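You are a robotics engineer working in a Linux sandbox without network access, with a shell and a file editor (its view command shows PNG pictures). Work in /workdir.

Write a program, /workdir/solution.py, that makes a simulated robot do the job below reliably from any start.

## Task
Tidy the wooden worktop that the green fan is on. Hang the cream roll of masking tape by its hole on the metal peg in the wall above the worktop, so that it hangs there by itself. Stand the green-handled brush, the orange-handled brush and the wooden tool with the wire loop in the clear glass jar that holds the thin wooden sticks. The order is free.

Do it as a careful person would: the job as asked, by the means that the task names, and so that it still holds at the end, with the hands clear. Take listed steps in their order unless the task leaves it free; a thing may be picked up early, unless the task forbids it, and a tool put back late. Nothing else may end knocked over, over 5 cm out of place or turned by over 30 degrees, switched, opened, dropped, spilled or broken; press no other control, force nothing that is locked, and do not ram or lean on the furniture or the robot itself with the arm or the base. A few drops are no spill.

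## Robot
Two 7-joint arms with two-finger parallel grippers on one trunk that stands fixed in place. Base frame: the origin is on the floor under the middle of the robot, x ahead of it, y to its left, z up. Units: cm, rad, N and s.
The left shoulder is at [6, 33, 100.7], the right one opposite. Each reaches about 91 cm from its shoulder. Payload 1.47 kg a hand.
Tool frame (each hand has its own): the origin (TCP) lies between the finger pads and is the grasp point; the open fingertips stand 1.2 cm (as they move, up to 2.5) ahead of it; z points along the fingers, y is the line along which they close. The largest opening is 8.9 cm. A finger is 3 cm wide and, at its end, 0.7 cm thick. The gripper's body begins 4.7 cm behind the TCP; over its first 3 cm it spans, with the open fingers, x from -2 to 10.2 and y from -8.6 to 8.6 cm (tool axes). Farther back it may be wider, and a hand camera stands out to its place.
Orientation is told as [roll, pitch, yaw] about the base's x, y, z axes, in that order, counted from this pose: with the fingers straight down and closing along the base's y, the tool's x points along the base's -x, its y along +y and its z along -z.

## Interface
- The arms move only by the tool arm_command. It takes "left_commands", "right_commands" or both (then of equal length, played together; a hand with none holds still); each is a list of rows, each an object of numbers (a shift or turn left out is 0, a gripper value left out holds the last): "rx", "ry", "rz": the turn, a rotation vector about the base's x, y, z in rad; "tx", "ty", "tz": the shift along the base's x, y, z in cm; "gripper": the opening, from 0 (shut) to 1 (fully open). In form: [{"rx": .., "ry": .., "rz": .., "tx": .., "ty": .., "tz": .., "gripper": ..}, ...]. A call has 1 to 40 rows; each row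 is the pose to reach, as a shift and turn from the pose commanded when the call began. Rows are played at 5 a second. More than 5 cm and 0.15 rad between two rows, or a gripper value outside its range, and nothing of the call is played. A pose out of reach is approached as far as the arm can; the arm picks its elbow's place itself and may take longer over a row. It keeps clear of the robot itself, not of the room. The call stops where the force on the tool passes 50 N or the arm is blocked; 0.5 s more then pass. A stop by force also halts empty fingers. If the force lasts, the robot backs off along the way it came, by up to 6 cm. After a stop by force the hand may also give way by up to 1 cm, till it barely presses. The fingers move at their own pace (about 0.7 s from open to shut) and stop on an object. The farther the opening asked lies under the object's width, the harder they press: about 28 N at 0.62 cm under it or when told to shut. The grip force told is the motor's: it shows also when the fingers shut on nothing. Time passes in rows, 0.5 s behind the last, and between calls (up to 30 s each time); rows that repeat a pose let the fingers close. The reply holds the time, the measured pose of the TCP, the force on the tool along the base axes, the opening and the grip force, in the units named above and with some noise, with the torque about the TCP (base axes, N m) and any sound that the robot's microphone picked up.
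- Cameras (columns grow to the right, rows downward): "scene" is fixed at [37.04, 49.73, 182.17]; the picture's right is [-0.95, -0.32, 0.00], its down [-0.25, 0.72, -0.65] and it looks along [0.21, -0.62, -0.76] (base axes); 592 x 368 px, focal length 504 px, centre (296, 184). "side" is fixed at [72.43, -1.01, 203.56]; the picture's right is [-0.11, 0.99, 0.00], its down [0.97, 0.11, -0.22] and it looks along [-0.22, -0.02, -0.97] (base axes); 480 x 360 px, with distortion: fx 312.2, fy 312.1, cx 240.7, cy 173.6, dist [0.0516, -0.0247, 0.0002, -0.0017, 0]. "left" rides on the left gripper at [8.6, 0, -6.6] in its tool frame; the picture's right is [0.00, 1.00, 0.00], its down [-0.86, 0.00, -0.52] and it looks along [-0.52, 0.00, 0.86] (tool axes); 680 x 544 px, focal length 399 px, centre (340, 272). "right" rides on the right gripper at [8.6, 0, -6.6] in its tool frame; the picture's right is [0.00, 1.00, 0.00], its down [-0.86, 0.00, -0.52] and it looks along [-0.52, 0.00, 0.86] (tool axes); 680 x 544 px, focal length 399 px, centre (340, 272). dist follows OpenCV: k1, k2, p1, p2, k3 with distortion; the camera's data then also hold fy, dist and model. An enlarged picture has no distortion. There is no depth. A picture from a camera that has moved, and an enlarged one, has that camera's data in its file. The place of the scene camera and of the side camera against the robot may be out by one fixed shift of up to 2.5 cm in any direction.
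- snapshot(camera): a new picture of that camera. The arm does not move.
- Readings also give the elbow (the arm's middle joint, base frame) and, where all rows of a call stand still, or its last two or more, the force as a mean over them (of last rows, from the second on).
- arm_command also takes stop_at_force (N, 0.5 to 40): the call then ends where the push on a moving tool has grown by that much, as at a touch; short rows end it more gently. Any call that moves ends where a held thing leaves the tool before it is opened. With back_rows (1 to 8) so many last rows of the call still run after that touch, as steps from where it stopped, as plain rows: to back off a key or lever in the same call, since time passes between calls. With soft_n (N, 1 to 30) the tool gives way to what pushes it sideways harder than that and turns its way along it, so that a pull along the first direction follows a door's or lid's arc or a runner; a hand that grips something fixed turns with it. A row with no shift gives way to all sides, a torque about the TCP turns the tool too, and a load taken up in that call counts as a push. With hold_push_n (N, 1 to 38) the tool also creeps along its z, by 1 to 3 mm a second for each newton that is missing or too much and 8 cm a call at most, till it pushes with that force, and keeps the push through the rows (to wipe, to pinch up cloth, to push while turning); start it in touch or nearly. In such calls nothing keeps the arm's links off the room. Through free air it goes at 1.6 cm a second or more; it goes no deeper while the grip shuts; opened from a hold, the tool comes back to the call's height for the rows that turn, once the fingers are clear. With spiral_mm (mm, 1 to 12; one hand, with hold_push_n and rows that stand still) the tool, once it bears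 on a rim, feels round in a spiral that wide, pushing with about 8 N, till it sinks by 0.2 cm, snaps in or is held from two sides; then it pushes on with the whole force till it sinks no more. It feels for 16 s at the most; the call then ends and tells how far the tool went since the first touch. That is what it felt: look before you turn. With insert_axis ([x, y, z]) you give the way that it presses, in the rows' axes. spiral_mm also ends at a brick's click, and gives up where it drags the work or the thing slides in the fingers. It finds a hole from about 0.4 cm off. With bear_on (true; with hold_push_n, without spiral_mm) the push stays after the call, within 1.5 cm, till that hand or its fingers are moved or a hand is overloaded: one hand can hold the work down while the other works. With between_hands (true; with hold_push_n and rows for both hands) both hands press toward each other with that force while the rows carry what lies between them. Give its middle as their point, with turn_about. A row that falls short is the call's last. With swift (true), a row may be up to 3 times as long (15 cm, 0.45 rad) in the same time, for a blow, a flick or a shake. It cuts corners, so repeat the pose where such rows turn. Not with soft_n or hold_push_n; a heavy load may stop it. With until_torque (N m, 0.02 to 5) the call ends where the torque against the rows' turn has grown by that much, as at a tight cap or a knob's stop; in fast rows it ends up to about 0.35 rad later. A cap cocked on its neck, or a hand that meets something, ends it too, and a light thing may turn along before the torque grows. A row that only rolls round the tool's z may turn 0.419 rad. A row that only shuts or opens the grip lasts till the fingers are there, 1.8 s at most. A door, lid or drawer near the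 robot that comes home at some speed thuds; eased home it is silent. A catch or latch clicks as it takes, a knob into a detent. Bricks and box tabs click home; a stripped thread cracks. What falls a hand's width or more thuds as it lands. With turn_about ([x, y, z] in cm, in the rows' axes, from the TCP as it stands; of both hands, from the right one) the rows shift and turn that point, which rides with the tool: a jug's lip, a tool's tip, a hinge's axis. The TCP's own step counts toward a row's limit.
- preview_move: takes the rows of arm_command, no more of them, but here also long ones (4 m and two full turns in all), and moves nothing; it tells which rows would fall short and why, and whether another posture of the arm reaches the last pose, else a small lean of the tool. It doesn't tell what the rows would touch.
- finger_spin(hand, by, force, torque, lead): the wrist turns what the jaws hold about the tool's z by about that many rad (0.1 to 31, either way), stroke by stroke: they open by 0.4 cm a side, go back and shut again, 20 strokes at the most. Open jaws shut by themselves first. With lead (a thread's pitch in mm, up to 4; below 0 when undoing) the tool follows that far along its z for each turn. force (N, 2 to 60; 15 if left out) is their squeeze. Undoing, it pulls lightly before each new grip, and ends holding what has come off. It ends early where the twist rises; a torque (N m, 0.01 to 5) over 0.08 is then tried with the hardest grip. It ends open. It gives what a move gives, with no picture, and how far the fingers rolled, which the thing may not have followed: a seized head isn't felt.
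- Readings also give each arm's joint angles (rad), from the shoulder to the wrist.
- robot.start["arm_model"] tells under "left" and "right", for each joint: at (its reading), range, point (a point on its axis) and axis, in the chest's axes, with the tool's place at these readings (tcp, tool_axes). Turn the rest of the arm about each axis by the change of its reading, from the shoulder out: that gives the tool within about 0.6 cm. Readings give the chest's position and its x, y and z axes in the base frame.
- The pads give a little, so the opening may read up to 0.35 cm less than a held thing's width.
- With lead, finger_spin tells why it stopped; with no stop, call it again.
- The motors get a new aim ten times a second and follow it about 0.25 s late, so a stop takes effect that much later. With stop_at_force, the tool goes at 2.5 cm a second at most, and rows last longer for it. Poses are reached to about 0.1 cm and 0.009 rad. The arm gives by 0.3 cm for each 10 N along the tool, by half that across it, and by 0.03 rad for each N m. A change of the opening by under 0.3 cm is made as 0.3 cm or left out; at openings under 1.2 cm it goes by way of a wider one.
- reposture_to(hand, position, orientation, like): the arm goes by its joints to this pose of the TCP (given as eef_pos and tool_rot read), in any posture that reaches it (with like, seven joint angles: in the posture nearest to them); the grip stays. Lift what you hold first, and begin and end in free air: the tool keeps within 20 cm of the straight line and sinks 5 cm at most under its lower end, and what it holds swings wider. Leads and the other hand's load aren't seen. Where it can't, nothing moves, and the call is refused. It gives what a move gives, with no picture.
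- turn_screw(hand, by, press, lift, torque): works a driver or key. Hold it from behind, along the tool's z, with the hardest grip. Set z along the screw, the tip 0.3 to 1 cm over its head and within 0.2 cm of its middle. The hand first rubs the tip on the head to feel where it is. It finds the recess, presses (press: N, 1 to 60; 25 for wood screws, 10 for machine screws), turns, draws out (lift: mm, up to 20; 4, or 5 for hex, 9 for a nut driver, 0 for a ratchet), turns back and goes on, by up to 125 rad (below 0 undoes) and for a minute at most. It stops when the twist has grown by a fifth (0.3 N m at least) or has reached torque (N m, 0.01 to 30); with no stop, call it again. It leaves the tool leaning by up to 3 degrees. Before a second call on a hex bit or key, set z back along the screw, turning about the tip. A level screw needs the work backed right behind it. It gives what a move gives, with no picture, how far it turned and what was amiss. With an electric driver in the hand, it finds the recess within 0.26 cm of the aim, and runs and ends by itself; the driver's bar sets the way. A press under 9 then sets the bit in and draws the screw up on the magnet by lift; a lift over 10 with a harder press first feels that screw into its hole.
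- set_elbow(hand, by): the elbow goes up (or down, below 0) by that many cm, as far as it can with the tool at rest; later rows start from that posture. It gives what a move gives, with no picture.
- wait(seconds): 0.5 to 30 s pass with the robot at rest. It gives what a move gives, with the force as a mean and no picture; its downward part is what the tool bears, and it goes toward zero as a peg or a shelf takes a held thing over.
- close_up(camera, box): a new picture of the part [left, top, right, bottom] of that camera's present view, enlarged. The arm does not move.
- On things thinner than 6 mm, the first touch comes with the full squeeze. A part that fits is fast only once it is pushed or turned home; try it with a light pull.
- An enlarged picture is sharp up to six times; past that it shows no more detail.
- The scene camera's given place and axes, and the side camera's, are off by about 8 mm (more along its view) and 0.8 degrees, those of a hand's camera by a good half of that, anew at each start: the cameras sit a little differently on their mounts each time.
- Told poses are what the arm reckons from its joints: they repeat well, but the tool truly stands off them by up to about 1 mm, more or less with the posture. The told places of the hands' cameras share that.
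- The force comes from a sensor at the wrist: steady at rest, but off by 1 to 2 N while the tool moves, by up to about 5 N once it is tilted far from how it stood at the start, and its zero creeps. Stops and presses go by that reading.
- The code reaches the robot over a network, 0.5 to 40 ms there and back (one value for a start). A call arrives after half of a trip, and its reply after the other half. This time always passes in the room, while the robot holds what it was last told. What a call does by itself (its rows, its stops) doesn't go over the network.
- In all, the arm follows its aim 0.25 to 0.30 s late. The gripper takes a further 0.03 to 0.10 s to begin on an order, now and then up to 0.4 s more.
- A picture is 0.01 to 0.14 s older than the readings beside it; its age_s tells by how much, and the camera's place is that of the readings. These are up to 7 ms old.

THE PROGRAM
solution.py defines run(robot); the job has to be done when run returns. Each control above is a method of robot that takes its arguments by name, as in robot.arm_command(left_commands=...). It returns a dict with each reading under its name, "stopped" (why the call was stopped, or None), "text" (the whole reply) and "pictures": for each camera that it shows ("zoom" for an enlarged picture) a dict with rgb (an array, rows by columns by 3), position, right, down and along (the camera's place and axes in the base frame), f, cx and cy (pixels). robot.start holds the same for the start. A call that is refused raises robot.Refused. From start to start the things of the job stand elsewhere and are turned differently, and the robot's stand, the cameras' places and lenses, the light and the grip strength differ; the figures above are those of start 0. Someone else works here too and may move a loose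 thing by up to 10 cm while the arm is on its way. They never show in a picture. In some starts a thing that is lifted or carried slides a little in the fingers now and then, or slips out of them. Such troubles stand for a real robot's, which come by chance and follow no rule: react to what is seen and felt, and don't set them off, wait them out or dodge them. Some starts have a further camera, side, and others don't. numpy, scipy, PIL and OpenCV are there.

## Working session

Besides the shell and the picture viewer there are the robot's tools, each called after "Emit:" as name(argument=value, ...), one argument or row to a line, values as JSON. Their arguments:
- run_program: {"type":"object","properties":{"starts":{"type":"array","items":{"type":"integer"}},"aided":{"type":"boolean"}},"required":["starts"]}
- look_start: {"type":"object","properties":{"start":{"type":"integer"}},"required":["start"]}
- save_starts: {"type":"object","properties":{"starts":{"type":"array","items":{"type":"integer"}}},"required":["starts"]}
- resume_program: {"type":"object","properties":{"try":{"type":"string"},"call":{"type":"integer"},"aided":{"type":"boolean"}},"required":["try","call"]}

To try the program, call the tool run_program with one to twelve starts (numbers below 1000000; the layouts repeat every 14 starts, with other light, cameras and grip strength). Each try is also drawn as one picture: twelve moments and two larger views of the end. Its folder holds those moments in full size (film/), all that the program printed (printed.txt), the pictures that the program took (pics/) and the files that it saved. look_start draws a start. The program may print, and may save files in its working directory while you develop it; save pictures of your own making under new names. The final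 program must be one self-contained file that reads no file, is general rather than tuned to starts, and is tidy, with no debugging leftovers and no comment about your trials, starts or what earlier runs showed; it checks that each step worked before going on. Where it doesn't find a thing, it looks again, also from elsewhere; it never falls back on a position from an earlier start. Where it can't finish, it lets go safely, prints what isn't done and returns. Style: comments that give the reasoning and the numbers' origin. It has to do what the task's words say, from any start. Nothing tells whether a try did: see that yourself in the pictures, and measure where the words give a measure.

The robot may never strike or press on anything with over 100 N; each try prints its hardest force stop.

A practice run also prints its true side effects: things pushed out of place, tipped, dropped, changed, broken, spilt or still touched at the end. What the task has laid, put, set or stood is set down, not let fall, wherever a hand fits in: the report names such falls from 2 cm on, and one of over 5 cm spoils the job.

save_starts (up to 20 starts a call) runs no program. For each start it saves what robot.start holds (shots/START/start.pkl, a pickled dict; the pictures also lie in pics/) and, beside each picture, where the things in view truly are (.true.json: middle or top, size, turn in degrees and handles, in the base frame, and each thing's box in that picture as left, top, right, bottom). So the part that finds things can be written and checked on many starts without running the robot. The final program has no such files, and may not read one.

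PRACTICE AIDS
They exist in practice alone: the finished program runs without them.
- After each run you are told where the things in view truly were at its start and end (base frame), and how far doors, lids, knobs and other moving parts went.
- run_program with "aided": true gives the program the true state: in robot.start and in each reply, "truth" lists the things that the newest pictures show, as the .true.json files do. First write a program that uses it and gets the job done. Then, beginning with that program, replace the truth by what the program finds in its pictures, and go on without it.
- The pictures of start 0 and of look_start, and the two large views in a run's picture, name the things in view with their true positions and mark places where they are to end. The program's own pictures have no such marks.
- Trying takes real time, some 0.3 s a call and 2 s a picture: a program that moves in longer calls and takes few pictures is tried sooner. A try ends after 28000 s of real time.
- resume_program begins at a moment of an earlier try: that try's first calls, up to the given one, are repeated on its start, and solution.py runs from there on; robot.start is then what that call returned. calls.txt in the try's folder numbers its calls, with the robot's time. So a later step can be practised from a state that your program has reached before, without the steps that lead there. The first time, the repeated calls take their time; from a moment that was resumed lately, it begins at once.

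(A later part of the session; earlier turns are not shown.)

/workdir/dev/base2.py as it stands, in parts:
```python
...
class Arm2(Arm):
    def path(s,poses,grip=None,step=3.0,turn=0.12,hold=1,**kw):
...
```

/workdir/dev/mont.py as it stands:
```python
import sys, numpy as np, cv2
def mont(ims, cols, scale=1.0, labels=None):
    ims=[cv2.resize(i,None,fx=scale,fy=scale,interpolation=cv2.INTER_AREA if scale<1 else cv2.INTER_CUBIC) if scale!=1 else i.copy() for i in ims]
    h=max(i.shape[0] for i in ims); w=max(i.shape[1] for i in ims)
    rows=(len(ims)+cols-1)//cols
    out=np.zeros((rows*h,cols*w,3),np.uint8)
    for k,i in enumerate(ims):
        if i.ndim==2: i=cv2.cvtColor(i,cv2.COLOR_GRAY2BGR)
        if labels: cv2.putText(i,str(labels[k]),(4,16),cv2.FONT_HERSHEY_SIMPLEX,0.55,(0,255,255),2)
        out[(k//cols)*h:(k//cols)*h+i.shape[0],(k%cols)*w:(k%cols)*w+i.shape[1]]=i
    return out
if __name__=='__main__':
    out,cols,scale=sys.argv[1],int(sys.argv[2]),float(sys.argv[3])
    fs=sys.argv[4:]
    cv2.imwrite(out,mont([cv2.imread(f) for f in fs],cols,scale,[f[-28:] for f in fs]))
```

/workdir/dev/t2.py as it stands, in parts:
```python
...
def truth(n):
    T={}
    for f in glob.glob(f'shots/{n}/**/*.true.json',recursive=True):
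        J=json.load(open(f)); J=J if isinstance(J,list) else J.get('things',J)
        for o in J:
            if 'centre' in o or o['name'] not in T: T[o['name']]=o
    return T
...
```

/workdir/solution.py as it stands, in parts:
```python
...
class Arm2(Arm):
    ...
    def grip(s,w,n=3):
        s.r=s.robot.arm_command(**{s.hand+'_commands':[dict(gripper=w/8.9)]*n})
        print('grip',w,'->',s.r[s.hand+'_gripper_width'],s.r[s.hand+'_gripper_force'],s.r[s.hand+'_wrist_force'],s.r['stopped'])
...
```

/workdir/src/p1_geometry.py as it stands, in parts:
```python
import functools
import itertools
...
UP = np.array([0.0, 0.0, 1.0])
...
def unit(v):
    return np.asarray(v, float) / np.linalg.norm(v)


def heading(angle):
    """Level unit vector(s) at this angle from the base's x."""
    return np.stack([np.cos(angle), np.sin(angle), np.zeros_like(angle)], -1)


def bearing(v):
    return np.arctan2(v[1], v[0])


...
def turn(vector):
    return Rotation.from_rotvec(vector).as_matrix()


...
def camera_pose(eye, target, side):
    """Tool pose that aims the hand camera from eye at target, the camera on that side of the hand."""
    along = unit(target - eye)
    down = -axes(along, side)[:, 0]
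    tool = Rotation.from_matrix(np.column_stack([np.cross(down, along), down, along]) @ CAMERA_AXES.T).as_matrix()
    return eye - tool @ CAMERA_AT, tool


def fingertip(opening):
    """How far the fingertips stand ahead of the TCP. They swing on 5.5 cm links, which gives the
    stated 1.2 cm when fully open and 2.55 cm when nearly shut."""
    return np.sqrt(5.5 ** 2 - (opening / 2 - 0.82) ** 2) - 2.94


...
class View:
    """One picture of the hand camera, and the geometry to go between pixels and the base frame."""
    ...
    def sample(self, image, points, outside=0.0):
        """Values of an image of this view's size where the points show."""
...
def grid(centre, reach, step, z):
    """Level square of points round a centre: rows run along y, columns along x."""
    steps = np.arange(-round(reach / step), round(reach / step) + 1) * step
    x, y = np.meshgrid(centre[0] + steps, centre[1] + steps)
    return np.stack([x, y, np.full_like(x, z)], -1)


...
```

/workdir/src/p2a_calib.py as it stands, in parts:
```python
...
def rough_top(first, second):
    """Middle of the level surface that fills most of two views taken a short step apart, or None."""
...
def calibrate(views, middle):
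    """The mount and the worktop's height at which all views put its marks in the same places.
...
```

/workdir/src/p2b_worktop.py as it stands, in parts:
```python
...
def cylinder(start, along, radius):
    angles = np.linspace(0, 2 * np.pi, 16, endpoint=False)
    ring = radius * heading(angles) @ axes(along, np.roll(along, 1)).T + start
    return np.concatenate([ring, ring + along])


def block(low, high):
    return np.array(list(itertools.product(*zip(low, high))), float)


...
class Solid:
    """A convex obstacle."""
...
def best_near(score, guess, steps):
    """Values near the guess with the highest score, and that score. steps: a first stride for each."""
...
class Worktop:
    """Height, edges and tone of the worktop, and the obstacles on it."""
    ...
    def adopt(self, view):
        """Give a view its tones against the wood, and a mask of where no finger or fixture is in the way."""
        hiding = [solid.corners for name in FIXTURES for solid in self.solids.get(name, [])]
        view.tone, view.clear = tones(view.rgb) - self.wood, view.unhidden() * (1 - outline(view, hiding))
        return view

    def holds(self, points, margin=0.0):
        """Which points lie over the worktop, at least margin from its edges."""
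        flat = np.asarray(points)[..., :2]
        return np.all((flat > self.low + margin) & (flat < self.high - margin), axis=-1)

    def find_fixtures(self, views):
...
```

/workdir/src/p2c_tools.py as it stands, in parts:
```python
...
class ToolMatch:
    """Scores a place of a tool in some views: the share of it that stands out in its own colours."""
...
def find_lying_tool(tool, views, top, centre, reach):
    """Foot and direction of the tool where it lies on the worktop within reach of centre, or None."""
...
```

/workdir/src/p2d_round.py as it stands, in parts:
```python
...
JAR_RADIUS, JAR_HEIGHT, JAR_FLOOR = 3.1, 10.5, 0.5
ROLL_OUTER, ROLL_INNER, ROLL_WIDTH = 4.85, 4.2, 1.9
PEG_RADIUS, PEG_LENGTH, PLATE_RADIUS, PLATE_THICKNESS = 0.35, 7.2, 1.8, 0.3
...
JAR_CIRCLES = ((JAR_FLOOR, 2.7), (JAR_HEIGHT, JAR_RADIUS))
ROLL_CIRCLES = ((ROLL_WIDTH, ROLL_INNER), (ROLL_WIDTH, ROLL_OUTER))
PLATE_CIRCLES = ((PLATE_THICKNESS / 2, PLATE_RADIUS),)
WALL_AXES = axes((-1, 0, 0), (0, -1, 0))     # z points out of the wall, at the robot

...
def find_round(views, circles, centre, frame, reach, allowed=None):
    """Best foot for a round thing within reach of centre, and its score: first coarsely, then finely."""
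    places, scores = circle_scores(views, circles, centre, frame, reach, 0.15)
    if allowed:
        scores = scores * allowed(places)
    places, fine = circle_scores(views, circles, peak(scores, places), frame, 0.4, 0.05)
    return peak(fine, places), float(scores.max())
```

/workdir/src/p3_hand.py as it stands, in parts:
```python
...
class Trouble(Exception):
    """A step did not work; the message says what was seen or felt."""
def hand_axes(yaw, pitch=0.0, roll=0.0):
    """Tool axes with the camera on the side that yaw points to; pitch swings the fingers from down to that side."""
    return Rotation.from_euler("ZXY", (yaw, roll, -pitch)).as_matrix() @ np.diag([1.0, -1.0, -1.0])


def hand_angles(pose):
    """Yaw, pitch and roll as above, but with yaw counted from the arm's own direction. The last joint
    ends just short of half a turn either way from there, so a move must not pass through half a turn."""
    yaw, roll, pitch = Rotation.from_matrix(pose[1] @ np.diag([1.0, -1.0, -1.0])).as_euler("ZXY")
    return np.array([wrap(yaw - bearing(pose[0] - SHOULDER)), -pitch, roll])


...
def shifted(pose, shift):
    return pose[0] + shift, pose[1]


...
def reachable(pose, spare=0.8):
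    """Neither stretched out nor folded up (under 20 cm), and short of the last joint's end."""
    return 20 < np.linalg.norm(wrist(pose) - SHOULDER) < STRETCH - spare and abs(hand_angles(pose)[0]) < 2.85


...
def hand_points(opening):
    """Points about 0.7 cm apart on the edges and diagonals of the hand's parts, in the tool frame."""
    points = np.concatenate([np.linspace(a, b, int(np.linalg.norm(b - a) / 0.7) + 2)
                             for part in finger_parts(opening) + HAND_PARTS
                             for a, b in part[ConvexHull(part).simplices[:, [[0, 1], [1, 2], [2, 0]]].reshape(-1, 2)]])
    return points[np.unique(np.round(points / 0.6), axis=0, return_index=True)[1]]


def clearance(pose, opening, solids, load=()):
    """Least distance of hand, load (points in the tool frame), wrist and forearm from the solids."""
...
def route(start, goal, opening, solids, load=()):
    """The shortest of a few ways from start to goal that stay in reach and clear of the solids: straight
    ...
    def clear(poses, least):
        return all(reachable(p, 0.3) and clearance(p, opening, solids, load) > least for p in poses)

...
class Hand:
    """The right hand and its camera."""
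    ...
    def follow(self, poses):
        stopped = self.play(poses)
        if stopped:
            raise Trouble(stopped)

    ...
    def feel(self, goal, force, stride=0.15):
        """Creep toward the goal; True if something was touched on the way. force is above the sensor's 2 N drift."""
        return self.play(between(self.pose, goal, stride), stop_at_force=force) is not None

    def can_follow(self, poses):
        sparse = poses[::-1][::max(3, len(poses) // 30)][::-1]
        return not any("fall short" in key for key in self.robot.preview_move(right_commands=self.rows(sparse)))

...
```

```bash
cd /workdir && df -h . | tail -1 && ls runs/007_start14 runs/007_start14/pics | head -20 && cat > src/p4_scene.py <<'E'


# ---------------------------------------------------------------------------
# What the robot knows of the room, and how it looks round.
# ---------------------------------------------------------------------------

LEVEL = np.eye(3)
# Camera place and aim from the worktop's middle, and the camera's side of the hand in degrees. Between
# them these views see round the fan, the drawers and the jar, and keep the fingers 30 cm up.
SURVEY = [((-22, 21, 46), (0, 7, 0), 135), ((-10, 1, 50), (-8, -1, 0), 90), ((-2, 27, 42), (6, 19, 0), 0),
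          ((6, -9, 48), (2, -9, 0), 0), ((-16, -23, 44), (-8, -9, 0), 17)]


class Scene:
    def __init__(self, hand):
        self.hand, self.top = hand, None
        self.jar = self.roll = self.peg = None      # the middles of their feet; the peg's on the wall
        self.lying = {}                             # tool: (foot, direction)

    def solids(self, *but):
        """All obstacles except the named ones."""
        if self.top is None:
            return []
        top = self.top
        wall, side = top.high[0], top.low[1]
        found = dict(top.solids)
        shapes = {"worktop": [block((-99, -199, 0), (199, 199, top.z))],
                  "wall": [block((wall, -199, 0), (199, 199, 299))],
                  "plug": [block((wall - 4.5, -199, 0), (199, 199, top.z + 20))],
                  # The next bench is cluttered and has not been looked at: keep 25 cm above it.
                  "bench": [block((top.low[0], -199, 0), (199, side - 3, top.z + 25))]}
        if self.jar is not None:
            shapes["jar"] = [cylinder(self.jar, JAR_HEIGHT * UP, JAR_RADIUS)]
            # All that a 16 cm stick can sweep above the rim, from upright to leaning right across the jar.
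            shapes["sticks"] = [np.vstack([cylinder(self.jar + height * UP, 0.01 * UP, radius)
                                           for height, radius in ((JAR_HEIGHT, JAR_RADIUS), (14.3, 4.9), (16.6, 3))])]
        if self.roll is not None:
            shapes["roll"] = [cylinder(self.roll, ROLL_WIDTH * UP, ROLL_OUTER)]
        if self.peg is not None:    # with room for the roll that is to hang there
            shapes["peg"] = [block(self.peg + (-PEG_LENGTH, -5, -9), self.peg + (0, 5, 2))]
        for tool, (foot, direction) in self.lying.items():
            shapes[tool.name] = [cylinder(foot, tool.length * direction, 0.6)]
        found.update({name: [Solid(corners) for corners in parts] for name, parts in shapes.items()})
        return [solid for name, solids in found.items() if name not in but for solid in solids]

    def way_to(self, goal, load=(), but=()):
        """Poses that lead clear of all obstacles to the goal, if there are any that the arm can follow."""
        way = route(self.hand.pose, goal, self.hand.opening, self.solids(*but), load)
        return way if way and self.hand.can_follow(way) else None

    def travel(self, goal, load=(), but=()):
        way = self.way_to(goal, load, but)
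        if way is None:
            raise Trouble("no clear way for the arm")
        self.hand.follow(way)

    def picture(self, zoom=None):
        view = self.hand.picture(zoom)
        return self.top.adopt(view) if self.top else view

    def look(self, eye, target, side, zoom=None):
        """Picture of the target from eye, or from as near to it as the arm reaches."""
        inward = unit((SHOULDER - eye) * (1, 1, 0))
        poses = [camera_pose(eye + back * inward, target, side) for back in range(0, 30, 2)]
        self.travel(next((pose for pose in poses if reachable(pose, 2.0)), poses[-1]))
        return self.picture(zoom)

    def survey_views(self, middle):
        """The survey's views. Each round stands a little elsewhere, against glare and blind spots."""
        self.rounds = getattr(self, "rounds", -1) + 1
        offset = 4.0 * heading(2.4 * self.rounds) * (self.rounds > 0)
        return [self.look(middle + eye + offset, middle + aim + offset, heading(np.radians(side)))
                for eye, aim, side in SURVEY]

    def find_worktop(self):
        """Find the worktop under the hand, measure the camera's mount on it, and map what stands there."""
        views, middle = [self.picture()], None
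        for step in ((4, 10, 0), (6, -14, 0), (4, 12, 0), (-8, 8, 4)):
            self.hand.go(shifted(self.hand.pose, np.array(step)))
            views.append(self.picture())
            middle = rough_top(*views[-2:])
            if middle is not None:
                break
        else:
            raise Trouble("the worktop was not found")
        # From where the hand starts, the things along the wall hide the rear third: 9 cm on is the middle.
        middle = middle + (9, 0, 0)
        for _ in range(3):
            views += self.survey_views(middle)
            found = calibrate(views, middle)
            if found:
                self.hand.mount, z, marks = found
                self.top = Worktop(views, z, marks)
                return views
        raise Trouble("the views of the worktop did not agree")

    def survey(self, tools, views=None):
        """Find the fixtures, the roll, the jar and these tools anew. What is not seen is forgotten."""
        top = self.top
        if views is None:
            views = self.survey_views(top.middle)
            top.find_fixtures(views)
        roll, score = find_round(views, ROLL_CIRCLES, top.middle, LEVEL, 32, top.holds)
        self.roll = roll if score > ROLL_SEEN else None
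        # The roll's rings partly match the jar's circles, so its place is left out.
        jar, score = find_round(views, JAR_CIRCLES, top.middle, LEVEL, 32, lambda places: top.holds(places) & (
            self.roll is None or np.linalg.norm(places - roll, axis=-1) > ROLL_OUTER + 2))
        self.jar = jar if score > 0.2 else None
        places = {tool: find_lying_tool(tool, views, top, top.middle, 34) for tool in tools}
        self.lying = {tool: place for tool, place in places.items() if place}
        note("survey", roll=self.roll, jar=self.jar, js=score, **{t.name[:4]: p[0] for t, p in self.lying.items()}) #DEV

    def find_peg(self):
        """Find the peg's round plate on the wall, then its depth from two enlarged views."""
        top = self.top
        wall = np.array([top.high[0], top.middle[1], top.z + 42])
        views = []
        for sideways, higher in ((12, 0), (-12, 0), (4, 12), (-4, -8)):
            views.append(self.look(wall + (-44, sideways, 10), wall + (0, sideways / 2, higher - 6), UP))
            peg, score = find_round(views, PLATE_CIRCLES, wall, WALL_AXES, 38)
            if len(views) > 1 and score > 0.4:
                break
        else:
            raise Trouble("the peg was not found")
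        views = [self.look(peg + eye, peg, UP, zoom=4) for eye in ((-29, -22, 8), (-33, -2, 12))]
        self.peg, score = max((find_round(views, PLATE_CIRCLES, peg + (depth, 0, 0), WALL_AXES, 2)
                               for depth in np.arange(-1.5, 2.1, 0.2)), key=lambda fit: fit[1])
        note("peg", peg=self.peg, s=score) #DEV
        if score < 0.4:
            self.peg = None
            raise Trouble("the peg's plate did not show in the close views")

    def look_into_jar(self):
        """Find the jar exactly, from straight above; returns an enlarged view into it."""
        for _ in range(3):
            below = self.jar
            view = self.look(below + 33 * UP, below, heading(0.0))
            jar, score = find_round([view], JAR_CIRCLES, below, LEVEL, 14, self.top.holds)
            note("jar top", jar=jar, s=score) #DEV
            if score < JAR_SEEN:
                break
            self.jar = jar
            if np.linalg.norm(jar - below) < 0.7:
                return self.picture(zoom=2.5)
        raise Trouble("the jar did not show from above")
E
cat > src/p5_roll.py <<'E'


# ---------------------------------------------------------------------------
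# Hanging the roll: it is taken by its wall, one finger inside, so it stays round and its hole stays free.
# ---------------------------------------------------------------------------

ROLL_OPENING = 3.2      # 1.2 cm to spare on either side of the roll's wall
ROLL_MIDWALL = (ROLL_OUTER + ROLL_INNER) / 2


def roll_grasps(scene):
    """Fingers-down poses astride the roll's wall, roomiest first. The roll is to the hand's left, so that
    at the peg the hand is on the shoulder's side of it; the fingertips stay 0.25 cm above the wood."""
    solids, grasps = scene.solids("worktop", "roll"), []
    for yaw in np.radians(np.arange(-150, 151, 15)):
        for pitch in np.radians((0, 15, -15)):
            tool = hand_axes(yaw, pitch)
            tip = scene.roll + ROLL_MIDWALL * tool[:, 1] + (0.25 + PAD_HALF_WIDTH * abs(np.sin(pitch))) * UP
            pose = tip - fingertip(ROLL_OPENING) * tool[:, 2], tool
            poses = [shifted(pose, rise * UP) for rise in (0, 2, 4)]
            if all(map(reachable, poses)):
                room = min(clearance(p, ROLL_OPENING, solids) for p in poses)
                if room > 0.3:
                    grasps.append((min(room, 2.5) - 0.2 * abs(yaw) - 5 * abs(pitch), pose))
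    return [pose for _, pose in sorted(grasps, key=lambda grasp: -grasp[0])]


def roll_in_place(scene):
    """Look at the roll from where the hand is. False if it has moved, with its new place noted."""
    roll, score = find_round([scene.picture()], ROLL_CIRCLES, scene.roll, LEVEL, 13, scene.top.holds)
    note("roll look", roll=roll, s=score) #DEV
    if score < ROLL_SEEN:
        raise Trouble("the roll is no longer where it was seen")
    moved, scene.roll = np.linalg.norm(roll - scene.roll), roll
    return moved < 0.4


def take_roll(scene):
    """Grip the roll and lift it. Returns its foot and axes in the tool frame."""
    hand = scene.hand
    hand.grip(ROLL_OPENING)
    for _ in range(5):
        ways = ((grasp, scene.way_to(shifted(grasp, 4 * UP))) for grasp in roll_grasps(scene)[:8])
        grasp, way = next((pair for pair in ways if pair[1]), (None, None))
        if way is None:
            raise Trouble("the hand cannot get at the roll")
        hand.follow(way)
        if not roll_in_place(scene):
            continue
        if not hand.feel(grasp, 3.0, 0.3) and roll_in_place(scene):
            break
        hand.go(shifted(hand.pose, 4 * UP))
    else:
        raise Trouble("the fingers did not come down astride the roll's wall")
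    position, tool = hand.pose
    held, scene.roll = ((scene.roll - position) @ tool, tool.T), None
    hand.grip(0)
    note("roll grip", w=hand.opening) #DEV
    if not 0.4 < hand.opening < 1.4:      # the flat pad bridges the curved 0.65 cm wall
        raise Trouble("the fingers did not shut on the roll's wall")
    hand.go(shifted(hand.pose, 4 * UP))
    return held


def roll_in_hand(scene, held):
    """The roll's foot and axes in the tool frame as the camera shows them: it may have slid or tipped."""
    view, (position, tool) = scene.picture(), scene.hand.pose
    fits = []
    for tip in np.radians(np.arange(-20, 21, 5)):
        frame = turn((0, tip, 0)) @ held[1]
        for slid in (-0.8, -0.4, 0, 0.4):
            foot, score = find_round([view], ROLL_CIRCLES, position + tool @ (held[0] + slid * frame[:, 2]), tool @ frame, 2)
            fits.append((score, (foot - position) @ tool, frame, tip, slid))
    score, foot, frame, tip, slid = max(fits, key=lambda fit: fit[0])
    note("roll held", s=score, foot=foot, was=held[0], tip=np.degrees(tip), slid=slid, w=scene.hand.opening) #DEV
    if score < 0.25:
        raise Trouble("the roll is not seen in the hand")
    return foot, frame


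def roll_points(held):
    return [held[0] + cylinder((0, 0, 0), ROLL_WIDTH * UP, ROLL_OUTER) @ held[1].T]


def threading_pose(peg, held):
    """Hand pose that has the peg through the middle of the held roll, the roll 1.2 cm off the wall.
    The hand turns toward the arm's own direction only as far as its reach demands."""
    foot, frame = held
    for yaw in np.radians(np.arange(0, 31, 5)):
        tool = hand_axes(yaw, np.pi / 2 - np.arctan2(-frame[0, 2], -frame[2, 2]))
        nearest = np.max((roll_points(held)[0] - foot) @ tool.T, axis=0)[0]
        pose = peg + (-1.2 - nearest, 0, 0.6) - tool @ foot, tool
        if reachable(pose, 1.2):
            return pose
    raise Trouble("the peg is out of reach")


def hang_roll(scene):
    hand = scene.hand
    held = roll_in_hand(scene, take_roll(scene))
    back = np.array([-PEG_LENGTH - 1.5, 0, 0])
    scene.travel(shifted(threading_pose(scene.peg, held), back), roll_points(held))
    held = roll_in_hand(scene, held)
    pose = threading_pose(scene.peg, held)
    hand.go(shifted(pose, back))
    if hand.feel(pose, 3.0, 0.4):
        hand.go(shifted(pose, back))
        raise Trouble("the roll met something on its way over the peg")
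    # Lowered by its inner radius, the roll has to meet the peg; 1.5 cm more allows for all errors.
    touched = hand.feel(shifted(pose, -(0.6 + ROLL_INNER - PEG_RADIUS + 1.5) * UP), 2.5)
    note("roll lowered", by=(pose[0] - hand.pose[0]), touched=touched, F=hand.reading["right_wrist_force"], w=hand.opening) #DEV
    if not touched:
        hand.go(pose)
        hand.go(shifted(pose, back))
        raise Trouble("the roll did not come to rest on the peg")
    hand.grip(ROLL_OPENING)
    hand.go(shifted(hand.pose, -3 * hand.pose[1][:, 2]), 0.7)
    hand.go(shifted(hand.pose, back))


def roll_hangs(scene):
    """Whether the roll shows just under the peg, with the peg through its hole."""
    centre = scene.peg - (ROLL_INNER - PEG_RADIUS) * UP
    for eye in ((-30, -6, 6), (-30, -16, 10)):
        view = scene.look(centre + eye, centre, UP, zoom=2)
        fits = [find_round([view], ROLL_CIRCLES, centre - (out, 0, 0), turn(twist * UP) @ WALL_AXES, 2.5)
                for out in (0.5, 1.5, 2.5, 3.5, 4.5) for twist in (-0.3, 0, 0.3)]
        foot, score = max(fits, key=lambda fit: fit[1])
        note("roll hangs", s=score, at=foot - scene.peg) #DEV
        if score > 0.3:
            return True
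    return False
E
cat > src/p6_stand.py <<'E'


# ---------------------------------------------------------------------------
# Standing a tool in the jar. The hand leans over its head and pinches the ferrule with the pads' corners.
# A quarter turn then hangs it foot down, with the hand beside the jar and clear of the sticks.
# ---------------------------------------------------------------------------

LEANS = np.radians((55, 45))    # the more the hand leans, the nearer it gets to the rim later
HOVER = 2.5                     # the hand takes a last look from this far above a grasp
Grasp = collections.namedtuple("Grasp", "pose opening along for_jar")


def pinch(tool, place, z, along, yaw, pitch, roll=0.0, for_jar=False):
    """Grasp of a lying tool at this place along it, with the lowest corner of the pads on the wood."""
    foot, direction = place
    hand, radius = hand_axes(yaw, pitch, roll), tool.radius(along)
    # The outline of a pad, seen along the closing line, and the stretch of it that is lower than the tool's top.
    rim = np.vstack([np.linspace((x, 0, fingertip(1)), (x2, 0, z2), 30) for x, x2, z2 in (
        (-PAD_HALF_WIDTH, PAD_HALF_WIDTH, fingertip(1)), (-PAD_HALF_WIDTH, -PAD_HALF_WIDTH, -1), (PAD_HALF_WIDTH, PAD_HALF_WIDTH, -1))]) @ hand.T
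    reach = rim[rim[:, 2] < rim[:, 2].min() + 1.5 * radius] @ heading(yaw)
    skew = abs(np.sin(yaw - bearing(direction)))
    # Room for the tool between the pads, also where it passes askew, and 0.45 cm a side for errors.
    opening = (np.ptp(reach) * skew + 2 * radius) / np.sqrt(1 - skew ** 2) + 0.9
    position = foot + along * direction - heading(yaw) * (reach.max() + reach.min()) / 2
    position[2] = z - rim[:, 2].min() + (opening / 2 + 0.7) * abs(np.sin(roll))
    return Grasp((position, hand), opening, along, for_jar)


def room_for(grasp, solids):
    poses = [shifted(grasp.pose, rise * UP) for rise in (0, HOVER / 2, HOVER)]
    room = np.inf if all(map(reachable, poses)) else -np.inf
    for pose in poses:
        room = min(room, clearance(pose, grasp.opening, solids)) if room > 0 else room
    return room


def jar_pinches(tool, place, z):
    return [pinch(tool, place, z, tool.pinch, bearing(-place[1]), lean, for_jar=True) for lean in LEANS]


def tool_grasps(scene, tool):
    """Grasps, best first: those that serve for the jar, then any by which to lay the tool somewhere better."""
    place, z, solids = scene.lying[tool], scene.top.z, scene.solids("worktop", tool.name)
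    for grasp in jar_pinches(tool, place, z):
        # The pads need the wood under them to feel its level.
        if room_for(grasp, solids) > 1.2 and scene.top.holds(place[0] + tool.pinch * place[1], 1.0):
            yield grasp
    alongs = [along for along in np.arange(1.5, tool.handle + 1, 1.0)
              if tool.radius(along) > 0.24 and scene.top.holds(place[0] + along * place[1], 1.0)]
    # Square grasps first; only a tool wedged between obstacles needs the hand askew or tipped sideways.
    for skews, rolls, least in (((0,), (0,), 1.2), ((0, 15, -15, 30, -30, 40, -40), (0, 5, -5), 0.2)):
        rated = []
        for along, side, pitch, skew, roll in itertools.product(alongs, (0, 180), (0, 15, -15, 30, -30, 45, 60), skews, rolls):
            if roll == 0 or tool.radius(along) > 0.35:      # tipped pads would miss a thin handle
                grasp = pinch(tool, place, z, along, bearing(place[1]) + np.radians(side + skew), *np.radians((pitch, roll)))
                room = room_for(grasp, solids)
                if room > least:
                    awkward = abs(along - tool.length / 2) / 20 + abs(pitch) / 200 + abs(skew) / 150 + abs(roll) / 25
                    rated.append((min(room, 2.0) - awkward, grasp))
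        yield from (grasp for _, grasp in sorted(rated, key=lambda pair: -pair[0])[:8])


def tool_in_place(scene, tool):
    """Look at the tool from where the hand is and note its place. Returns how far it has moved."""
    foot, direction = scene.lying[tool]
    place = find_lying_tool(tool, [scene.picture()], scene.top, foot + direction * tool.length / 2, 19)
    note("tool look", s=scene.top.last_score, foot=place and place[0], yaw=place and np.degrees(bearing(place[1]))) #DEV
    if place is None:
        raise Trouble(f"the {tool.name} is no longer where it was seen")
    scene.lying[tool] = place
    return max(np.linalg.norm(place[0] - foot + along * (place[1] - direction)) for along in (0, tool.handle))


def take_tool(scene, tool):
    """Grip the tool and lift it a little. Returns the grasp, and the foot and direction in the tool frame."""
    hand = scene.hand
    for _ in range(5):
        for grasp in tool_grasps(scene, tool):
            hand.grip(grasp.opening)
            way = scene.way_to(shifted(grasp.pose, HOVER * UP))
            if way:
                break
        else:
            raise Trouble(f"the hand cannot get at the {tool.name}")
        note("grasp", tool=tool.name, s=grasp.along, jar=grasp.for_jar, ang=np.degrees(hand_angles(grasp.pose)), op=grasp.opening, room=room_for(grasp, scene.solids("worktop", tool.name))) #DEV
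        foot, direction = scene.lying[tool]
        hand.follow(way)
        if tool_in_place(scene, tool) > 0.7:
            continue
        seen = scene.lying[tool]
        pose = shifted(grasp.pose, (seen[0] - foot + grasp.along * (seen[1] - direction)) * (1, 1, 0))
        hand.go(shifted(pose, HOVER * UP))
        hand.feel(shifted(pose, 0.4 * UP), 3.0, 0.3) or hand.feel(shifted(pose, -0.5 * UP), 3.0, 0.08)
        note("touch", dz=hand.pose[0][2] - pose[0][2]) #DEV
        # Higher than the wood, the fingers have come down on the tool or on something else.
        if abs(hand.pose[0][2] - pose[0][2]) < 0.3 and tool_in_place(scene, tool) < 0.5:
            break
        hand.go(shifted(pose, HOVER * UP), 1.0)
    else:
        raise Trouble(f"the fingers did not come down astride the {tool.name}")
    hand.go(shifted(hand.pose, 0.05 * UP))
    hand.grip(0)
    note("tool grip", w=hand.opening) #DEV
    (position, frame), (foot, direction) = hand.pose, scene.lying.pop(tool)
    if not -0.4 < hand.opening - 2 * tool.radius(grasp.along) < 0.35 or hand.opening < 0.2:
        raise Trouble(f"the fingers did not shut on the {tool.name}")
    # Shutting, the pads have centred the tool and turned it square to them.
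    across = np.array([1, 0, 1])
    point, direction = (foot + grasp.along * direction - position) @ frame * across, unit(direction @ frame * across)
    hand.go(shifted(hand.pose, HOVER * UP), 1.0)
    return grasp, (point - grasp.along * direction, direction)


def tool_points(tool, held):
    return [np.linspace(held[0], held[0] + tool.length * held[1], 12)]


def tool_in_hand(scene, tool, held):
    """The tool's foot and direction in the tool frame as the camera shows them: it may have slid or pivoted."""
    view, (position, frame) = scene.picture(), scene.hand.pose
    view.clear[:] = 1       # here the fingers are the background
    match, point = ToolMatch(tool, [view]), held[0] + tool.pinch * held[1]

    def placed(slid, pivot, aside=0.0):
        direction = turn((0, pivot, 0)) @ held[1]
        return point + (0, aside, 0) - (tool.pinch + slid) * direction, direction

    def score(change):
        foot, direction = placed(*change)
        return match(position + frame @ foot, frame @ direction)

    rough = max(itertools.product(np.arange(-3, 3.1, 0.3), np.radians(np.arange(-24, 25, 3)), (0,)), key=score)
    change, best = best_near(score, rough, (0.2, 0.03, 0.05))
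    note("tool held", s=best, slid=change[0], pivot=np.degrees(change[1]), aside=change[2], s0=score((0, 0, 0)), w=scene.hand.opening) #DEV
    return held


def lay_tool(scene, tool, grasp, held):
    """Lay the held tool down in the open, turned so that the hand can lean over its head."""
    hand, top = scene.hand, scene.top
    solids, (position, frame) = scene.solids("worktop"), hand.pose
    centre_held = held[0] + held[1] * tool.length / 2
    spots = grid(top.middle, 24, 3.0, top.z + max(tool.radii)).reshape(-1, 3)
    # Nearest first to a spot 6 cm short of the middle, which is clear of the things along the wall.
    spots = spots[np.argsort(np.linalg.norm(spots - top.middle + (6, 0, 0), axis=1))]
    for least, centre, swing in itertools.product((3.0, 1.5), spots[top.holds(spots, tool.length / 2 + 1)], (45, 75, 15, 105, -15, -45)):
        direction = -heading(bearing(centre - SHOULDER) + np.radians(swing))
        place = centre - direction * tool.length / 2, direction
        laid = turn((bearing(direction) - bearing(frame @ held[1])) * UP) @ frame
        pose = np.append((centre - laid @ centre_held)[:2], grasp.pose[0][2]), laid
        if (min(solid.clearance(np.linspace(place[0], place[0] + tool.length * direction, 12)) for solid in solids) > least
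                and room_for(jar_pinches(tool, place, top.z)[0], solids) > least
                and room_for(grasp._replace(pose=pose), solids) > least):
            way = scene.way_to(shifted(pose, HOVER * UP), tool_points(tool, held))
            if way:
                break
    else:
        raise Trouble(f"no free place to lay the {tool.name}")
    hand.follow(way)
    hand.feel(shifted(pose, -0.3 * UP), 3.0)
    hand.grip(grasp.opening)
    hand.go(shifted(hand.pose, HOVER * UP), 1.0)
    scene.lying[tool] = place
    note("laid", foot=place[0], yaw=np.degrees(bearing(place[1]))) #DEV


ENTRY_RADIUS = 1.8      # the foot goes down this far from the jar's axis, on the hand's side of the sticks


def entry_sides(scene, view):
    """Sides of the jar (as angles), freest first. From above, an empty jar shows only circles:
    any edge across them belongs to something that stands in it."""
    offsets = grid((0, 0), JAR_RADIUS, 0.05, 0)
    sheet = cv2.GaussianBlur(view.sample(view.tone, scene.jar + JAR_HEIGHT * UP + offsets), (0, 0), 1.5)
    gx, gy = (cv2.Sobel(sheet, cv2.CV_32F, *order) / 2 for order in ((1, 0), (0, 1)))
    radius = np.linalg.norm(offsets, axis=-1)
    across = np.linalg.norm(gx * offsets[..., 1:2] - gy * offsets[..., :1], axis=-1) / np.maximum(radius, 0.5)
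    clutter = np.clip(across / 0.1 - 0.5, 0, 1) * (radius < JAR_RADIUS - 0.1)
    costs = {}
    for side in np.radians(np.arange(-180, 180, 10)):
        out, aside = offsets @ heading(side), np.abs(offsets @ heading(side + np.pi / 2))
        # What lies in the foot's own lane counts most; the open fingers need 2.3 cm to each side.
        costs[side] = np.sum(clutter * (out > 0.6) * (np.exp(-(aside / 0.9) ** 2) + 0.5 * np.exp(-(aside / 2.3) ** 2) * (radius > 2)))
    note("sides", best=[(int(round(np.degrees(s))), int(costs[s])) for s in sorted(costs, key=costs.get)[:4]]) #DEV
    return sorted(costs, key=costs.get)


def holding_pose(held, foot, side, lean):
    """Hand pose, on that side, that has the held tool's foot at this place and its head leaning away by lean."""
    frame = hand_axes(side, np.arctan2(-held[1][0], -held[1][2]) * -1 + lean)
    return foot - frame @ held[0], frame


def stand_tool(scene, tool, held, sides):
    hand = scene.hand
    load, above = tool_points(tool, held), (JAR_HEIGHT + 1.0) * UP
    for side in sides[:12]:
        out = heading(side)
        # From this pose, 7 cm short and leaning, the camera looks past the tool down into the jar.
        spying = holding_pose(held, scene.jar + 7 * out + above + 1.5 * UP, side, np.radians(45))
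        lowest = holding_pose(held, scene.jar + ENTRY_RADIUS * out + 2 * UP, side, 0.0)
        if reachable(lowest) and clearance(lowest, 1.8, scene.solids("jar", "sticks")) > 1.0:
            way = scene.way_to(spying, load, but=("sticks",))
            if way:
                break
    else:
        raise Trouble("the hand cannot get at the jar")
    hand.follow(way)
    jar, score = find_round([scene.picture()], JAR_CIRCLES, scene.jar, LEVEL, 13, scene.top.holds)
    note("jar spy", side=np.degrees(side), d=jar - scene.jar, s=score) #DEV
    held = tool_in_hand(scene, tool, held)
    lean = np.radians(4)
    entry = holding_pose(held, scene.jar + ENTRY_RADIUS * out + above, side, lean)
    hand.go(entry)
    held = tool_in_hand(scene, tool, held)
    # Down till the foot feels the floor or the fingers are 0.35 cm above the rim.
    points = entry[0] + hand_points(1.8) @ entry[1].T - scene.jar
    over_rim = points[np.linalg.norm(points[:, :2], axis=1) < JAR_RADIUS + 0.3]
    depth = min(over_rim[:, 2].min() - JAR_HEIGHT - 0.35, above[2] - JAR_FLOOR + 0.4)
    touched = hand.feel(shifted(entry, -depth * UP), 2.5, 0.3)
    foot = hand.pose[0] + hand.pose[1] @ held[0] - scene.jar
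    note("inserted", touched=touched, foot=foot, depth=depth, F=hand.reading["right_wrist_force"]) #DEV
    scene.picture() #DEV
    hand.grip(1.8)
    hand.go(shifted(hand.pose, -3 * hand.pose[1][:, 2] + 2 * out), 0.7)
    hand.go(shifted(hand.pose, 4 * UP + 3 * out))


def tidy_tool(scene, tool):
    sides = entry_sides(scene, scene.look_into_jar())
    for _ in range(4):
        grasp, held = take_tool(scene, tool)
        if grasp.for_jar:
            return stand_tool(scene, tool, tool_in_hand(scene, tool, held), sides)
        lay_tool(scene, tool, grasp, held)
    raise Trouble(f"the {tool.name} could not be turned to suit the hand")
E
cat > src/p7_run.py <<'E'


def run(robot):
    if robot.start["left_eef_pos"][1] < 40:
        shift = 42 - robot.start["left_eef_pos"][1]
        robot.arm_command(left_commands=[{"ty": float(y)} for y in np.linspace(0, shift, 14)[1:]])
    scene = Scene(Hand(robot))
    scene.survey(TOOLS, scene.find_worktop())
    scene.find_peg()
    try:
        hang_roll(scene)
        roll_hangs(scene)
    except Trouble as trouble:
        print("TROUBLE", trouble)
        return
    for tool in TOOLS:
        try:
            tidy_tool(scene, tool)
        except Trouble as trouble:
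            print("TROUBLE", trouble)
            return
    scene.look_into_jar()
    scene.look(scene.jar + (-14, 14, 26), scene.jar + 8 * UP, heading(-0.8), zoom=1.8)
E
sed -i 's/^import functools/import collections\nimport functools/' src/p1_geometry.py
sed -i 's/^WALL_AXES = /ROLL_SEEN, JAR_SEEN = 0.4, 0.3     # in plain view they score about 0.85 and 0.55, bare wood under 0.2\nWALL_AXES = /' src/p2d_round.py
cat > dev/hook.py <<'E'


# ---- development hook ----
import pickle, sys, traceback, time
_LOG=open('log.txt','w'); _VIEWS=[]; _ST={}
def _fmt(v):
    if isinstance(v,(np.ndarray,list,tuple)):
        try: return str(np.round(np.array(v,float),2).tolist()).replace(' ','')
        except Exception: return str(v)
    return '%.2f'%v if isinstance(v,(float,np.floating)) else str(v)
def note(tag,**k):
    h=_ST.get('hand')
    _LOG.write('%5.0f c%d v%d %s: %s\n'%(h.reading['clock'] if h else 0,_ST.get('calls',0),len(_VIEWS)-1,tag,' '.join(f'{a}={_fmt(b)}' for a,b in k.items()))); _LOG.flush()
_print=print
def print(*a,**k):
    note('PRINT '+' '.join(map(str,a))); _print(*a,**k)
_SHORT={'masking tape roll':'roll','wire loop tool':'loop','worn green brush':'green','worn orange brush':'orange','stick jar':'jar','kitchen timer':'timer','small drying fan':'fan'}
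class _Proxy:
    def __init__(s,r): s._r=r; s.start=r.start; s.Refused=r.Refused
    def __getattr__(s,n):
        f=getattr(s._r,n)
        def g(**k):
            _ST['calls']=_ST.get('calls',0)+1
            r=f(**k); _ST['last']=r
            if n=='arm_command' and r['stopped'] and 'stop_at_force' not in k: note('STOP',why=r['stopped'],text=r['text'][:300])
            if n=='arm_command' and r['stopped'] and 'stop_at_force' in k and 'push' not in r['stopped']: note('stop',why=r['stopped'])
            if n=='preview_move' and len(r)>1: note('preview',t=r['text'][:250])
            return r
        return g
_pic=Hand.picture
def _picture(self,zoom=None):
    _ST['hand']=self
    v=_pic(self,zoom); T={_SHORT[o['name']]:o for o in _ST['last'].get('truth',[]) if o['name'] in _SHORT}
    who=[f.name for f in traceback.extract_stack()[:-1] if f.name not in('picture','look','<listcomp>')][-1]
    p={'f':v.f,'cx':v.centre[0]+0.5,'cy':v.centre[1]+0.5,'position':v.told_eye,'right':v.told_axes[:,0],'down':v.told_axes[:,1],'along':v.told_axes[:,2]}
    _VIEWS.append(dict(who=who,jpg=cv2.imencode('.png',v.rgb)[1].tobytes(),p=p,pose=v.tool_pose,opening=v.opening,truth=T,joints=self.reading['right_joint angles']))
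    for n,o in T.items():
        c=np.array(o.get('centre',o.get('top'))); 
        if 'centre' not in o: c=c+[0,0,4.8]
        near=np.linalg.norm(c-v.tool_pose[0])<9 and v.opening<1.5 and n not in('jar','timer')
        if near: note('   truth in hand '+n,at=(c-v.tool_pose[0])@v.tool_pose[1],yaw=o.get('yaw'),tilt=o.get('tilt'))
        elif n in _ST and np.linalg.norm(_ST[n]-c)>0.25: note('   truth moved '+n,to=c,by=c-_ST[n],yaw=o.get('yaw'),tilt=o.get('tilt'))
        _ST[n]=c
    return v
Hand.picture=_picture
_init=Scene.__init__
def _scene_init(self,hand): _init(self,hand); _ST['scene']=self
Scene.__init__=_scene_init
_run=run
def run(robot):
    t0=time.time()
    try: _run(_Proxy(robot))
    except Exception as e:
        note('EXCEPTION',tb=traceback.format_exc()[-900:]); _print('EXC',repr(e))
    s=_ST['scene']; note('end',real=time.time()-t0)
    pickle.dump(dict(views=_VIEWS,mount=s.hand.mount,top=s.top and dict(z=s.top.z,wood=s.top.wood,low=s.top.low,high=s.top.high,solids={k:[x.corners for x in v] for k,v in s.top.solids.items()}),jar=s.jar,peg=s.peg),open('data.pkl','wb'))
E
cat > dev/build.py <<'E'
import glob,sys
src=''.join(open(f).read() for f in sorted(glob.glob('src/p*.py')))
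if sys.argv[1:]==['final']:
    src=''.join(l for l in src.splitlines(True) if not l.rstrip().endswith('#DEV'))
else: src+=open('dev/hook.py').read()
open('solution.py','w').write(src); compile(src,'solution.py','exec'); print(len(src.splitlines()),'lines')
E
python dev/build.py && python - <<'E'
exec(open('/workdir/solution.py').read().split('# ---- development hook')[0])
tool=TOOLS[1]; place=(np.array([50,-20,87.3]),heading(np.radians(200.)))
g=jar_pinches(tool,place,87.)[0]; print(g)
pos,fr=g.pose; held=((place[0]-pos)@fr,place[1]@fr); print(held)
p=holding_pose(held,np.array([50,-44,98.]),np.pi/2,0.1); print(p, p[1]@held[1], np.degrees(hand_angles(p)))
for tip in (0,0.2):
    fr=hand_axes(0.3,tip); held=(np.array([0,-4.5,2.8]),fr.T); p=threading_pose(np.array([90,5,127.]),held); print(p[0],(p[1]@held[1])[:,2],np.degrees(hand_angles(p)))
print(camera_pose(np.array([50,-40,120.]),np.array([50,-40,87.]),heading(0.)))
E
```

```text
/dev/vda        252G  2.0G   80G   3% /
runs/007_start14:
calls.txt
data.pkl
film
film.png
pics
printed.txt
solution.py

runs/007_start14/pics:
000_left.json
000_left.png
000_right.json
000_right.png
000_scene.json
000_scene.png
000_side.json
000_side.png
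002_right.json
002_right.png
1255 lines
Grasp(pose=(array([ 37.03509236, -24.71884047,  89.69173974]), array([[ 0.53898554,  0.34202014,  0.76975113],
       [ 0.19617469, -0.93969262,  0.2801665 ],
       [ 0.81915204,  0.        , -0.57357644]])), opening=np.float64(1.4479452054794524), along=12.7, for_jar=True)
(array([ 5.95441640e+00, -9.99452326e-16,  1.26736589e+01]), array([-5.73576436e-01, -3.93066476e-17, -8.19152044e-01]))
(array([ 50.        , -42.9976073 , 111.96681472]), array([[ 1.66533454e-16,  1.00000000e+00, -8.32667268e-17],
       [ 8.72321791e-01, -1.66533454e-16, -4.88932196e-01],
       [-4.88932196e-01,  0.00000000e+00, -8.72321791e-01]])) [-6.66182030e-17 -9.98334166e-02  9.95004165e-01] [102.80130335 -29.27042205   0.        ]Traceback (most recent call last):
  File "<stdin>", line 7, in <module>
  File "<string>", line 903, in threading_pose
Trouble: the peg is out of reach
```

```bash
cd /workdir && python - <<'E'
s=open('src/p5_roll.py').read()
a=s.index('def threading_pose'); b=s.index('def hang_roll')
s=s[:a]+'''def threading_pose(peg, held):
    """Hand pose that has the peg through the held roll. The peg is near the end of the arm's reach, so the
    roll stays further off the wall, and the hand turns toward the shoulder, as far as that demands."""
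    foot, frame = held
    for spare, yaw, gap in itertools.product((1.2, 0.5), np.radians((0, 5, 10)), (1.8, 2.3, 2.8)):
        tool = hand_axes(yaw, np.pi / 2 - np.arctan2(frame[0, 2], -frame[2, 2]))
        nearest = np.max((roll_points(held)[0] - foot) @ tool.T, axis=0)[0]
        pose = peg - (gap + nearest, 0, THREAD_BELOW) - tool @ foot, tool
        if reachable(pose, spare):
            return pose
    raise Trouble("the peg is out of reach")


'''+s[b:]
s=s.replace("ROLL_MIDWALL = (ROLL_OUTER + ROLL_INNER) / 2\n","ROLL_MIDWALL = (ROLL_OUTER + ROLL_INNER) / 2\nTHREAD_BELOW = 1.0      # the roll's middle passes this far under the peg: 1.7 cm clear of its upturned tip\n")
s=s.replace("-(0.6 + ROLL_INNER - PEG_RADIUS + 1.5) * UP","-(ROLL_INNER - PEG_RADIUS - THREAD_BELOW + 1.5) * UP")
open('src/p5_roll.py','w').write(s)
s=open('src/p6_stand.py').read()
s=s.replace("roll=0.0, for_jar=False):","roll=0.0, spare=0.8, for_jar=False):")
s=s.replace("also where it passes askew, and 0.45 cm a side for errors.","also where it passes askew, and some to spare on each side.")
s=s.replace("np.sqrt(1 - skew ** 2) + 0.9","np.sqrt(1 - skew ** 2) + 2 * spare")
s=s.replace("for skews, rolls, least in (((0,), (0,), 1.2), ((0, 15, -15, 30, -30, 40, -40), (0, 5, -5), 0.2)):","for skews, rolls, spare, least in (((0,), (0,), 0.8, 1.2), ((0, 15, -15, 30, -30, 40, -40), (0, 5, -5), 0.45, 0.2)):")
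s=s.replace("*np.radians((pitch, roll)))","*np.radians((pitch, roll)), spare)")
s=s.replace("np.arctan2(-held[1][0], -held[1][2]) * -1 + lean","np.arctan2(held[1][0], -held[1][2]) + lean")
open('src/p6_stand.py','w').write(s)
E
python dev/build.py && python - <<'E'
exec(open('/workdir/solution.py').read().split('# ---- development hook')[0])
for tip in (0,0.2):
    fr=hand_axes(0.3,tip); held=(np.array([0,-4.5,2.8]),fr.T); p=threading_pose(np.array([90,5,127.]),held); print(p[0],(p[1]@held[1])[:,2],np.degrees(hand_angles(p)))
print(camera_pose(np.array([50,-40,120.]),np.array([50,-40,87.]),heading(0.)))
E
```

```text
1256 lines
[ 84.38196521   0.27308778 126.        ] [-9.96194698e-01 -8.71557427e-02  1.11022302e-16] [-18.00118766  90.           0.        ]
[ 82.93608098   0.27795225 126.55627413] [-0.91755608 -0.08027576  0.38941834] [-18.3904255  78.5408441   0.       ]
(array([ 46.06451879, -40.        , 109.89891156]), array([[ 0.85527844,  0.        ,  0.51816869],
       [ 0.        , -1.        ,  0.        ],
       [ 0.51816869,  0.        , -0.85527844]]))
```

Emit:
run_program(
  starts=[22],
  aided=true,
)

```text
start 22: the program ran to its end; ended at 86 s after 48 calls; force stops 0; side effects: tape is still touched; picture: runs/008_start22/film.png
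truly, at the start (base frame, cm): masking tape roll middle [53.8, -22.0, 87.9], turned -90.0 degrees; wall peg top [81.5, 5.0, 127.5], turned -90.0 degrees; worn green brush middle [51.8, 5.7, 87.3], turned -168.0 degrees; stick jar top [49.8, -41.0, 87.5], turned -90.0 degrees; worn orange brush middle [31.1, -8.8, 87.3], turned 134.0 degrees; wire loop tool middle [40.5, -22.5, 87.4], turned -82.0 degrees
truly, at the end (base frame, cm): masking tape roll middle [71.4, 5.0, 126.9], turned -85.0 degrees; wall peg top [81.5, 5.0, 127.5], turned -90.0 degrees; worn green brush middle [51.8, 5.7, 87.3], turned -168.0 degrees; stick jar top [49.8, -41.0, 87.5], turned -90.0 degrees; worn orange brush middle [31.1, -8.8, 87.3], turned 134.0 degrees; wire loop tool middle [40.5, -22.5, 87.4], turned -82.0 degrees; fan rotor middle [67.8, -5.0, 100.5], turned to -0.0 degrees (shut 0.0, open 360.0); small drying fan middle [68.0, -5.0, 98.0], turned -90.0 degrees; small drying fan plug middle [83.8, -19.0, 103.0], turned -90.0 degrees; fan switch middle [64.2, -4.3, 89.6], slid to 0.0 (shut 0.0, open 1.4); small drying fan cord middle [80.1, -15.9, 90.4]; tap spout middle [71.7, 42.5, 113.0], turned to 0.0 degrees (shut 0.0, open 60.0)
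truly, parts that move: fan rotor turns from 0 (shut) to 360 (open) degrees: -0 at the start, -0 to -0 on the way, -0 at the end; fan switch slides from 0 (shut) to 14 (open) mm: 0 at the start, 0 to 0 on the way, 0 at the end; dial turns from 0 (shut) to 355 (open) degrees: 0 at the start, 0 to 0 on the way, 0 at the end; small rings drawer slides from 0 (shut) to 85 (open) mm: 0 at the start, 0 to 0 on the way, 0 at the end; tap spout turns from 0 (shut) to 60 (open) degrees: 0 at the start, 0 to 0 on the way, 0 at the end; small beads drawer slides from 0 (shut) to 85 (open) mm: 0 at the start, 0 to 0 on the way, 0 at the end; small bells drawer slides from 0 (shut) to 85 (open) mm: 0 at the start, 0 to 0 on the way, 0 at the end; small hooks drawer slides from 0 (shut) to 85 (open) mm: 0 at the start, 0 to 0 on the way, 0 at the end
TROUBLE the arm fell short of its pose
```

```bash
cd /workdir && cat runs/008_start22/log.txt; tail -4 runs/008_start22/calls.txt | cut -c1-400
```

```text
    5 c5 v1 preview: t=every row is in reach
    9 c8 v2 preview: t=every row is in reach
   12 c11 v3 preview: t=every row is in reach
   19 c15 v4 preview: t=every row is in reach
   23 c18 v5 preview: t=every row is in reach
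   26 c20 v6 survey: roll=[53.75,-21.92,87.12] jar=[49.75,-40.92,87.12] js=0.35 wire=[39.53,-16.8,87.57] gree=[44.1,4.19,87.41] oran=[25.5,-2.83,87.41]
   26 c21 v6 preview: t=every row is in reach
   46 c25 v7 preview: t=every row is in reach
   50 c28 v8 preview: t=every row is in reach
   53 c31 v9 preview: t=every row is in reach
   58 c33 v10 peg: peg=[84.87,5.13,127.02] s=0.77
   60 c35 v10 preview: t=every row is in reach
   67 c38 v11 roll look: roll=[53.85,-21.92,87.12] s=0.69
   71 c40 v12 roll look: roll=[53.85,-21.97,87.12] s=0.44
   73 c41 v12 roll grip: w=0.84
   74 c43 v13    truth in hand roll: at=[-0.17,-4.4,1.88] yaw=-87.00 tilt=0
   74 c43 v13 roll held: s=0.40 foot=[-0.93,-4.36,3.45] was=[0.13,-4.57,2.74] tip=-5.00 slid=-0.80 w=0.84
   74 c44 v13 preview: t=every row is in reach
   83 c47 v14    truth in hand roll: at=[-0.17,-4.42,1.39] yaw=-85.00 tilt=85
   83 c47 v14 roll held: s=0.42 foot=[-1.96,-5.5,4.08] was=[-0.93,-4.36,3.45] tip=-5.00 slid=-0.80 w=0.84
   86 c48 v14 PRINT TROUBLE the arm fell short of its pose: 
   86 c48 v14 end: real=111.53
45 82.4 s arm_command
46 83.3 s arm_command
47 83.3 s snapshot
48 85.8 s arm_command
```

```bash
cd /workdir && cat > dev/rl.py <<'E'
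import sys,pickle,glob,re,time,os; sys.path.insert(0,'dev')
from mont import mont
for f in sorted(glob.glob('src/p[1-6]*.py')): exec(compile(open(f).read(),f,'exec'))
def note(tag,**k): pass
def rl(run,n):
    d=pickle.load(open(glob.glob(f'runs/{run:03d}_start{n}/data.pkl')[0],'rb'))
    W=Worktop.__new__(Worktop); W.__dict__.update(d['top']); W.solids={k:[Solid(c) for c in v] for k,v in d['top']['solids'].items()}
    class L:
        def __len__(s): return len(d['views'])
        def who(s,w): return [i for i,v in enumerate(d['views']) if v['who']==w]
        def __getitem__(s,i):
            x=d['views'][i]; p=dict(x['p'],rgb=cv2.imdecode(np.frombuffer(x['jpg'],np.uint8),1))
            v=W.adopt(View(p,x['pose'],x['opening'],d['mount'])); v.truth=x['truth']; v.who=x['who']; v.joints=x['joints']; return v
    return L(),W,d
def sheet(V,idx,cols,scale,out='dev/m1.png'): cv2.imwrite(out,mont([V[i].rgb[...,::-1] for i in idx],cols,scale,[f'{i} {V[i].who}' for i in idx]))
E
python - <<'E'
exec(open('dev/rl.py').read())
V,W,d=rl(8,22)
ims=[]
for i in (11,12,13,14):
    v=V[i]; im=(v.rgb[...,::-1]*(0.6+0.4*v.clear[...,None])).astype(np.uint8); ims.append(im); print(v.joints,v.tool_pose[0],v.truth.get('roll'))
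cv2.imwrite('dev/m1.png',mont(ims,2,0.9))
E
```

```text
[-0.103, 0.513, 0.419, 1.475, 2.929, -1.204, -2.009] [ 50.58 -25.12  93.88] {'name': 'masking tape roll', 'centre': [53.8, -22.0, 87.9], 'size': [9.7, 9.5, 1.9], 'yaw': -90.0, 'tilt': 0, 'foot_top_z': [87.0, 88.9]}
[-0.192, 0.567, 0.555, 1.552, 2.824, -1.119, -1.93] [ 50.55 -25.13  89.87] {'name': 'masking tape roll', 'centre': [53.8, -22.0, 87.9], 'size': [9.7, 9.5, 1.9], 'yaw': -90.0, 'tilt': 0, 'foot_top_z': [87.0, 88.9]}
[-0.206, 0.538, 0.581, 1.484, 2.84, -1.216, -1.946] [ 50.53 -25.15  93.89] {'name': 'masking tape roll', 'centre': [53.5, -21.9, 92.0], 'size': [9.7, 9.5, 1.9], 'yaw': -87.0, 'tilt': 0, 'foot_top_z': [91.0, 92.9]}
[0.712, 0.852, 0.339, 0.49, 1.611, -0.922, -1.955] [ 70.15   0.67 127.1 ] {'name': 'masking tape roll', 'centre': [71.5, 5.1, 126.8], 'size': [9.7, 9.5, 1.9], 'yaw': -85.0, 'tilt': 85, 'foot_top_z': [120.0, 133.6]}
```

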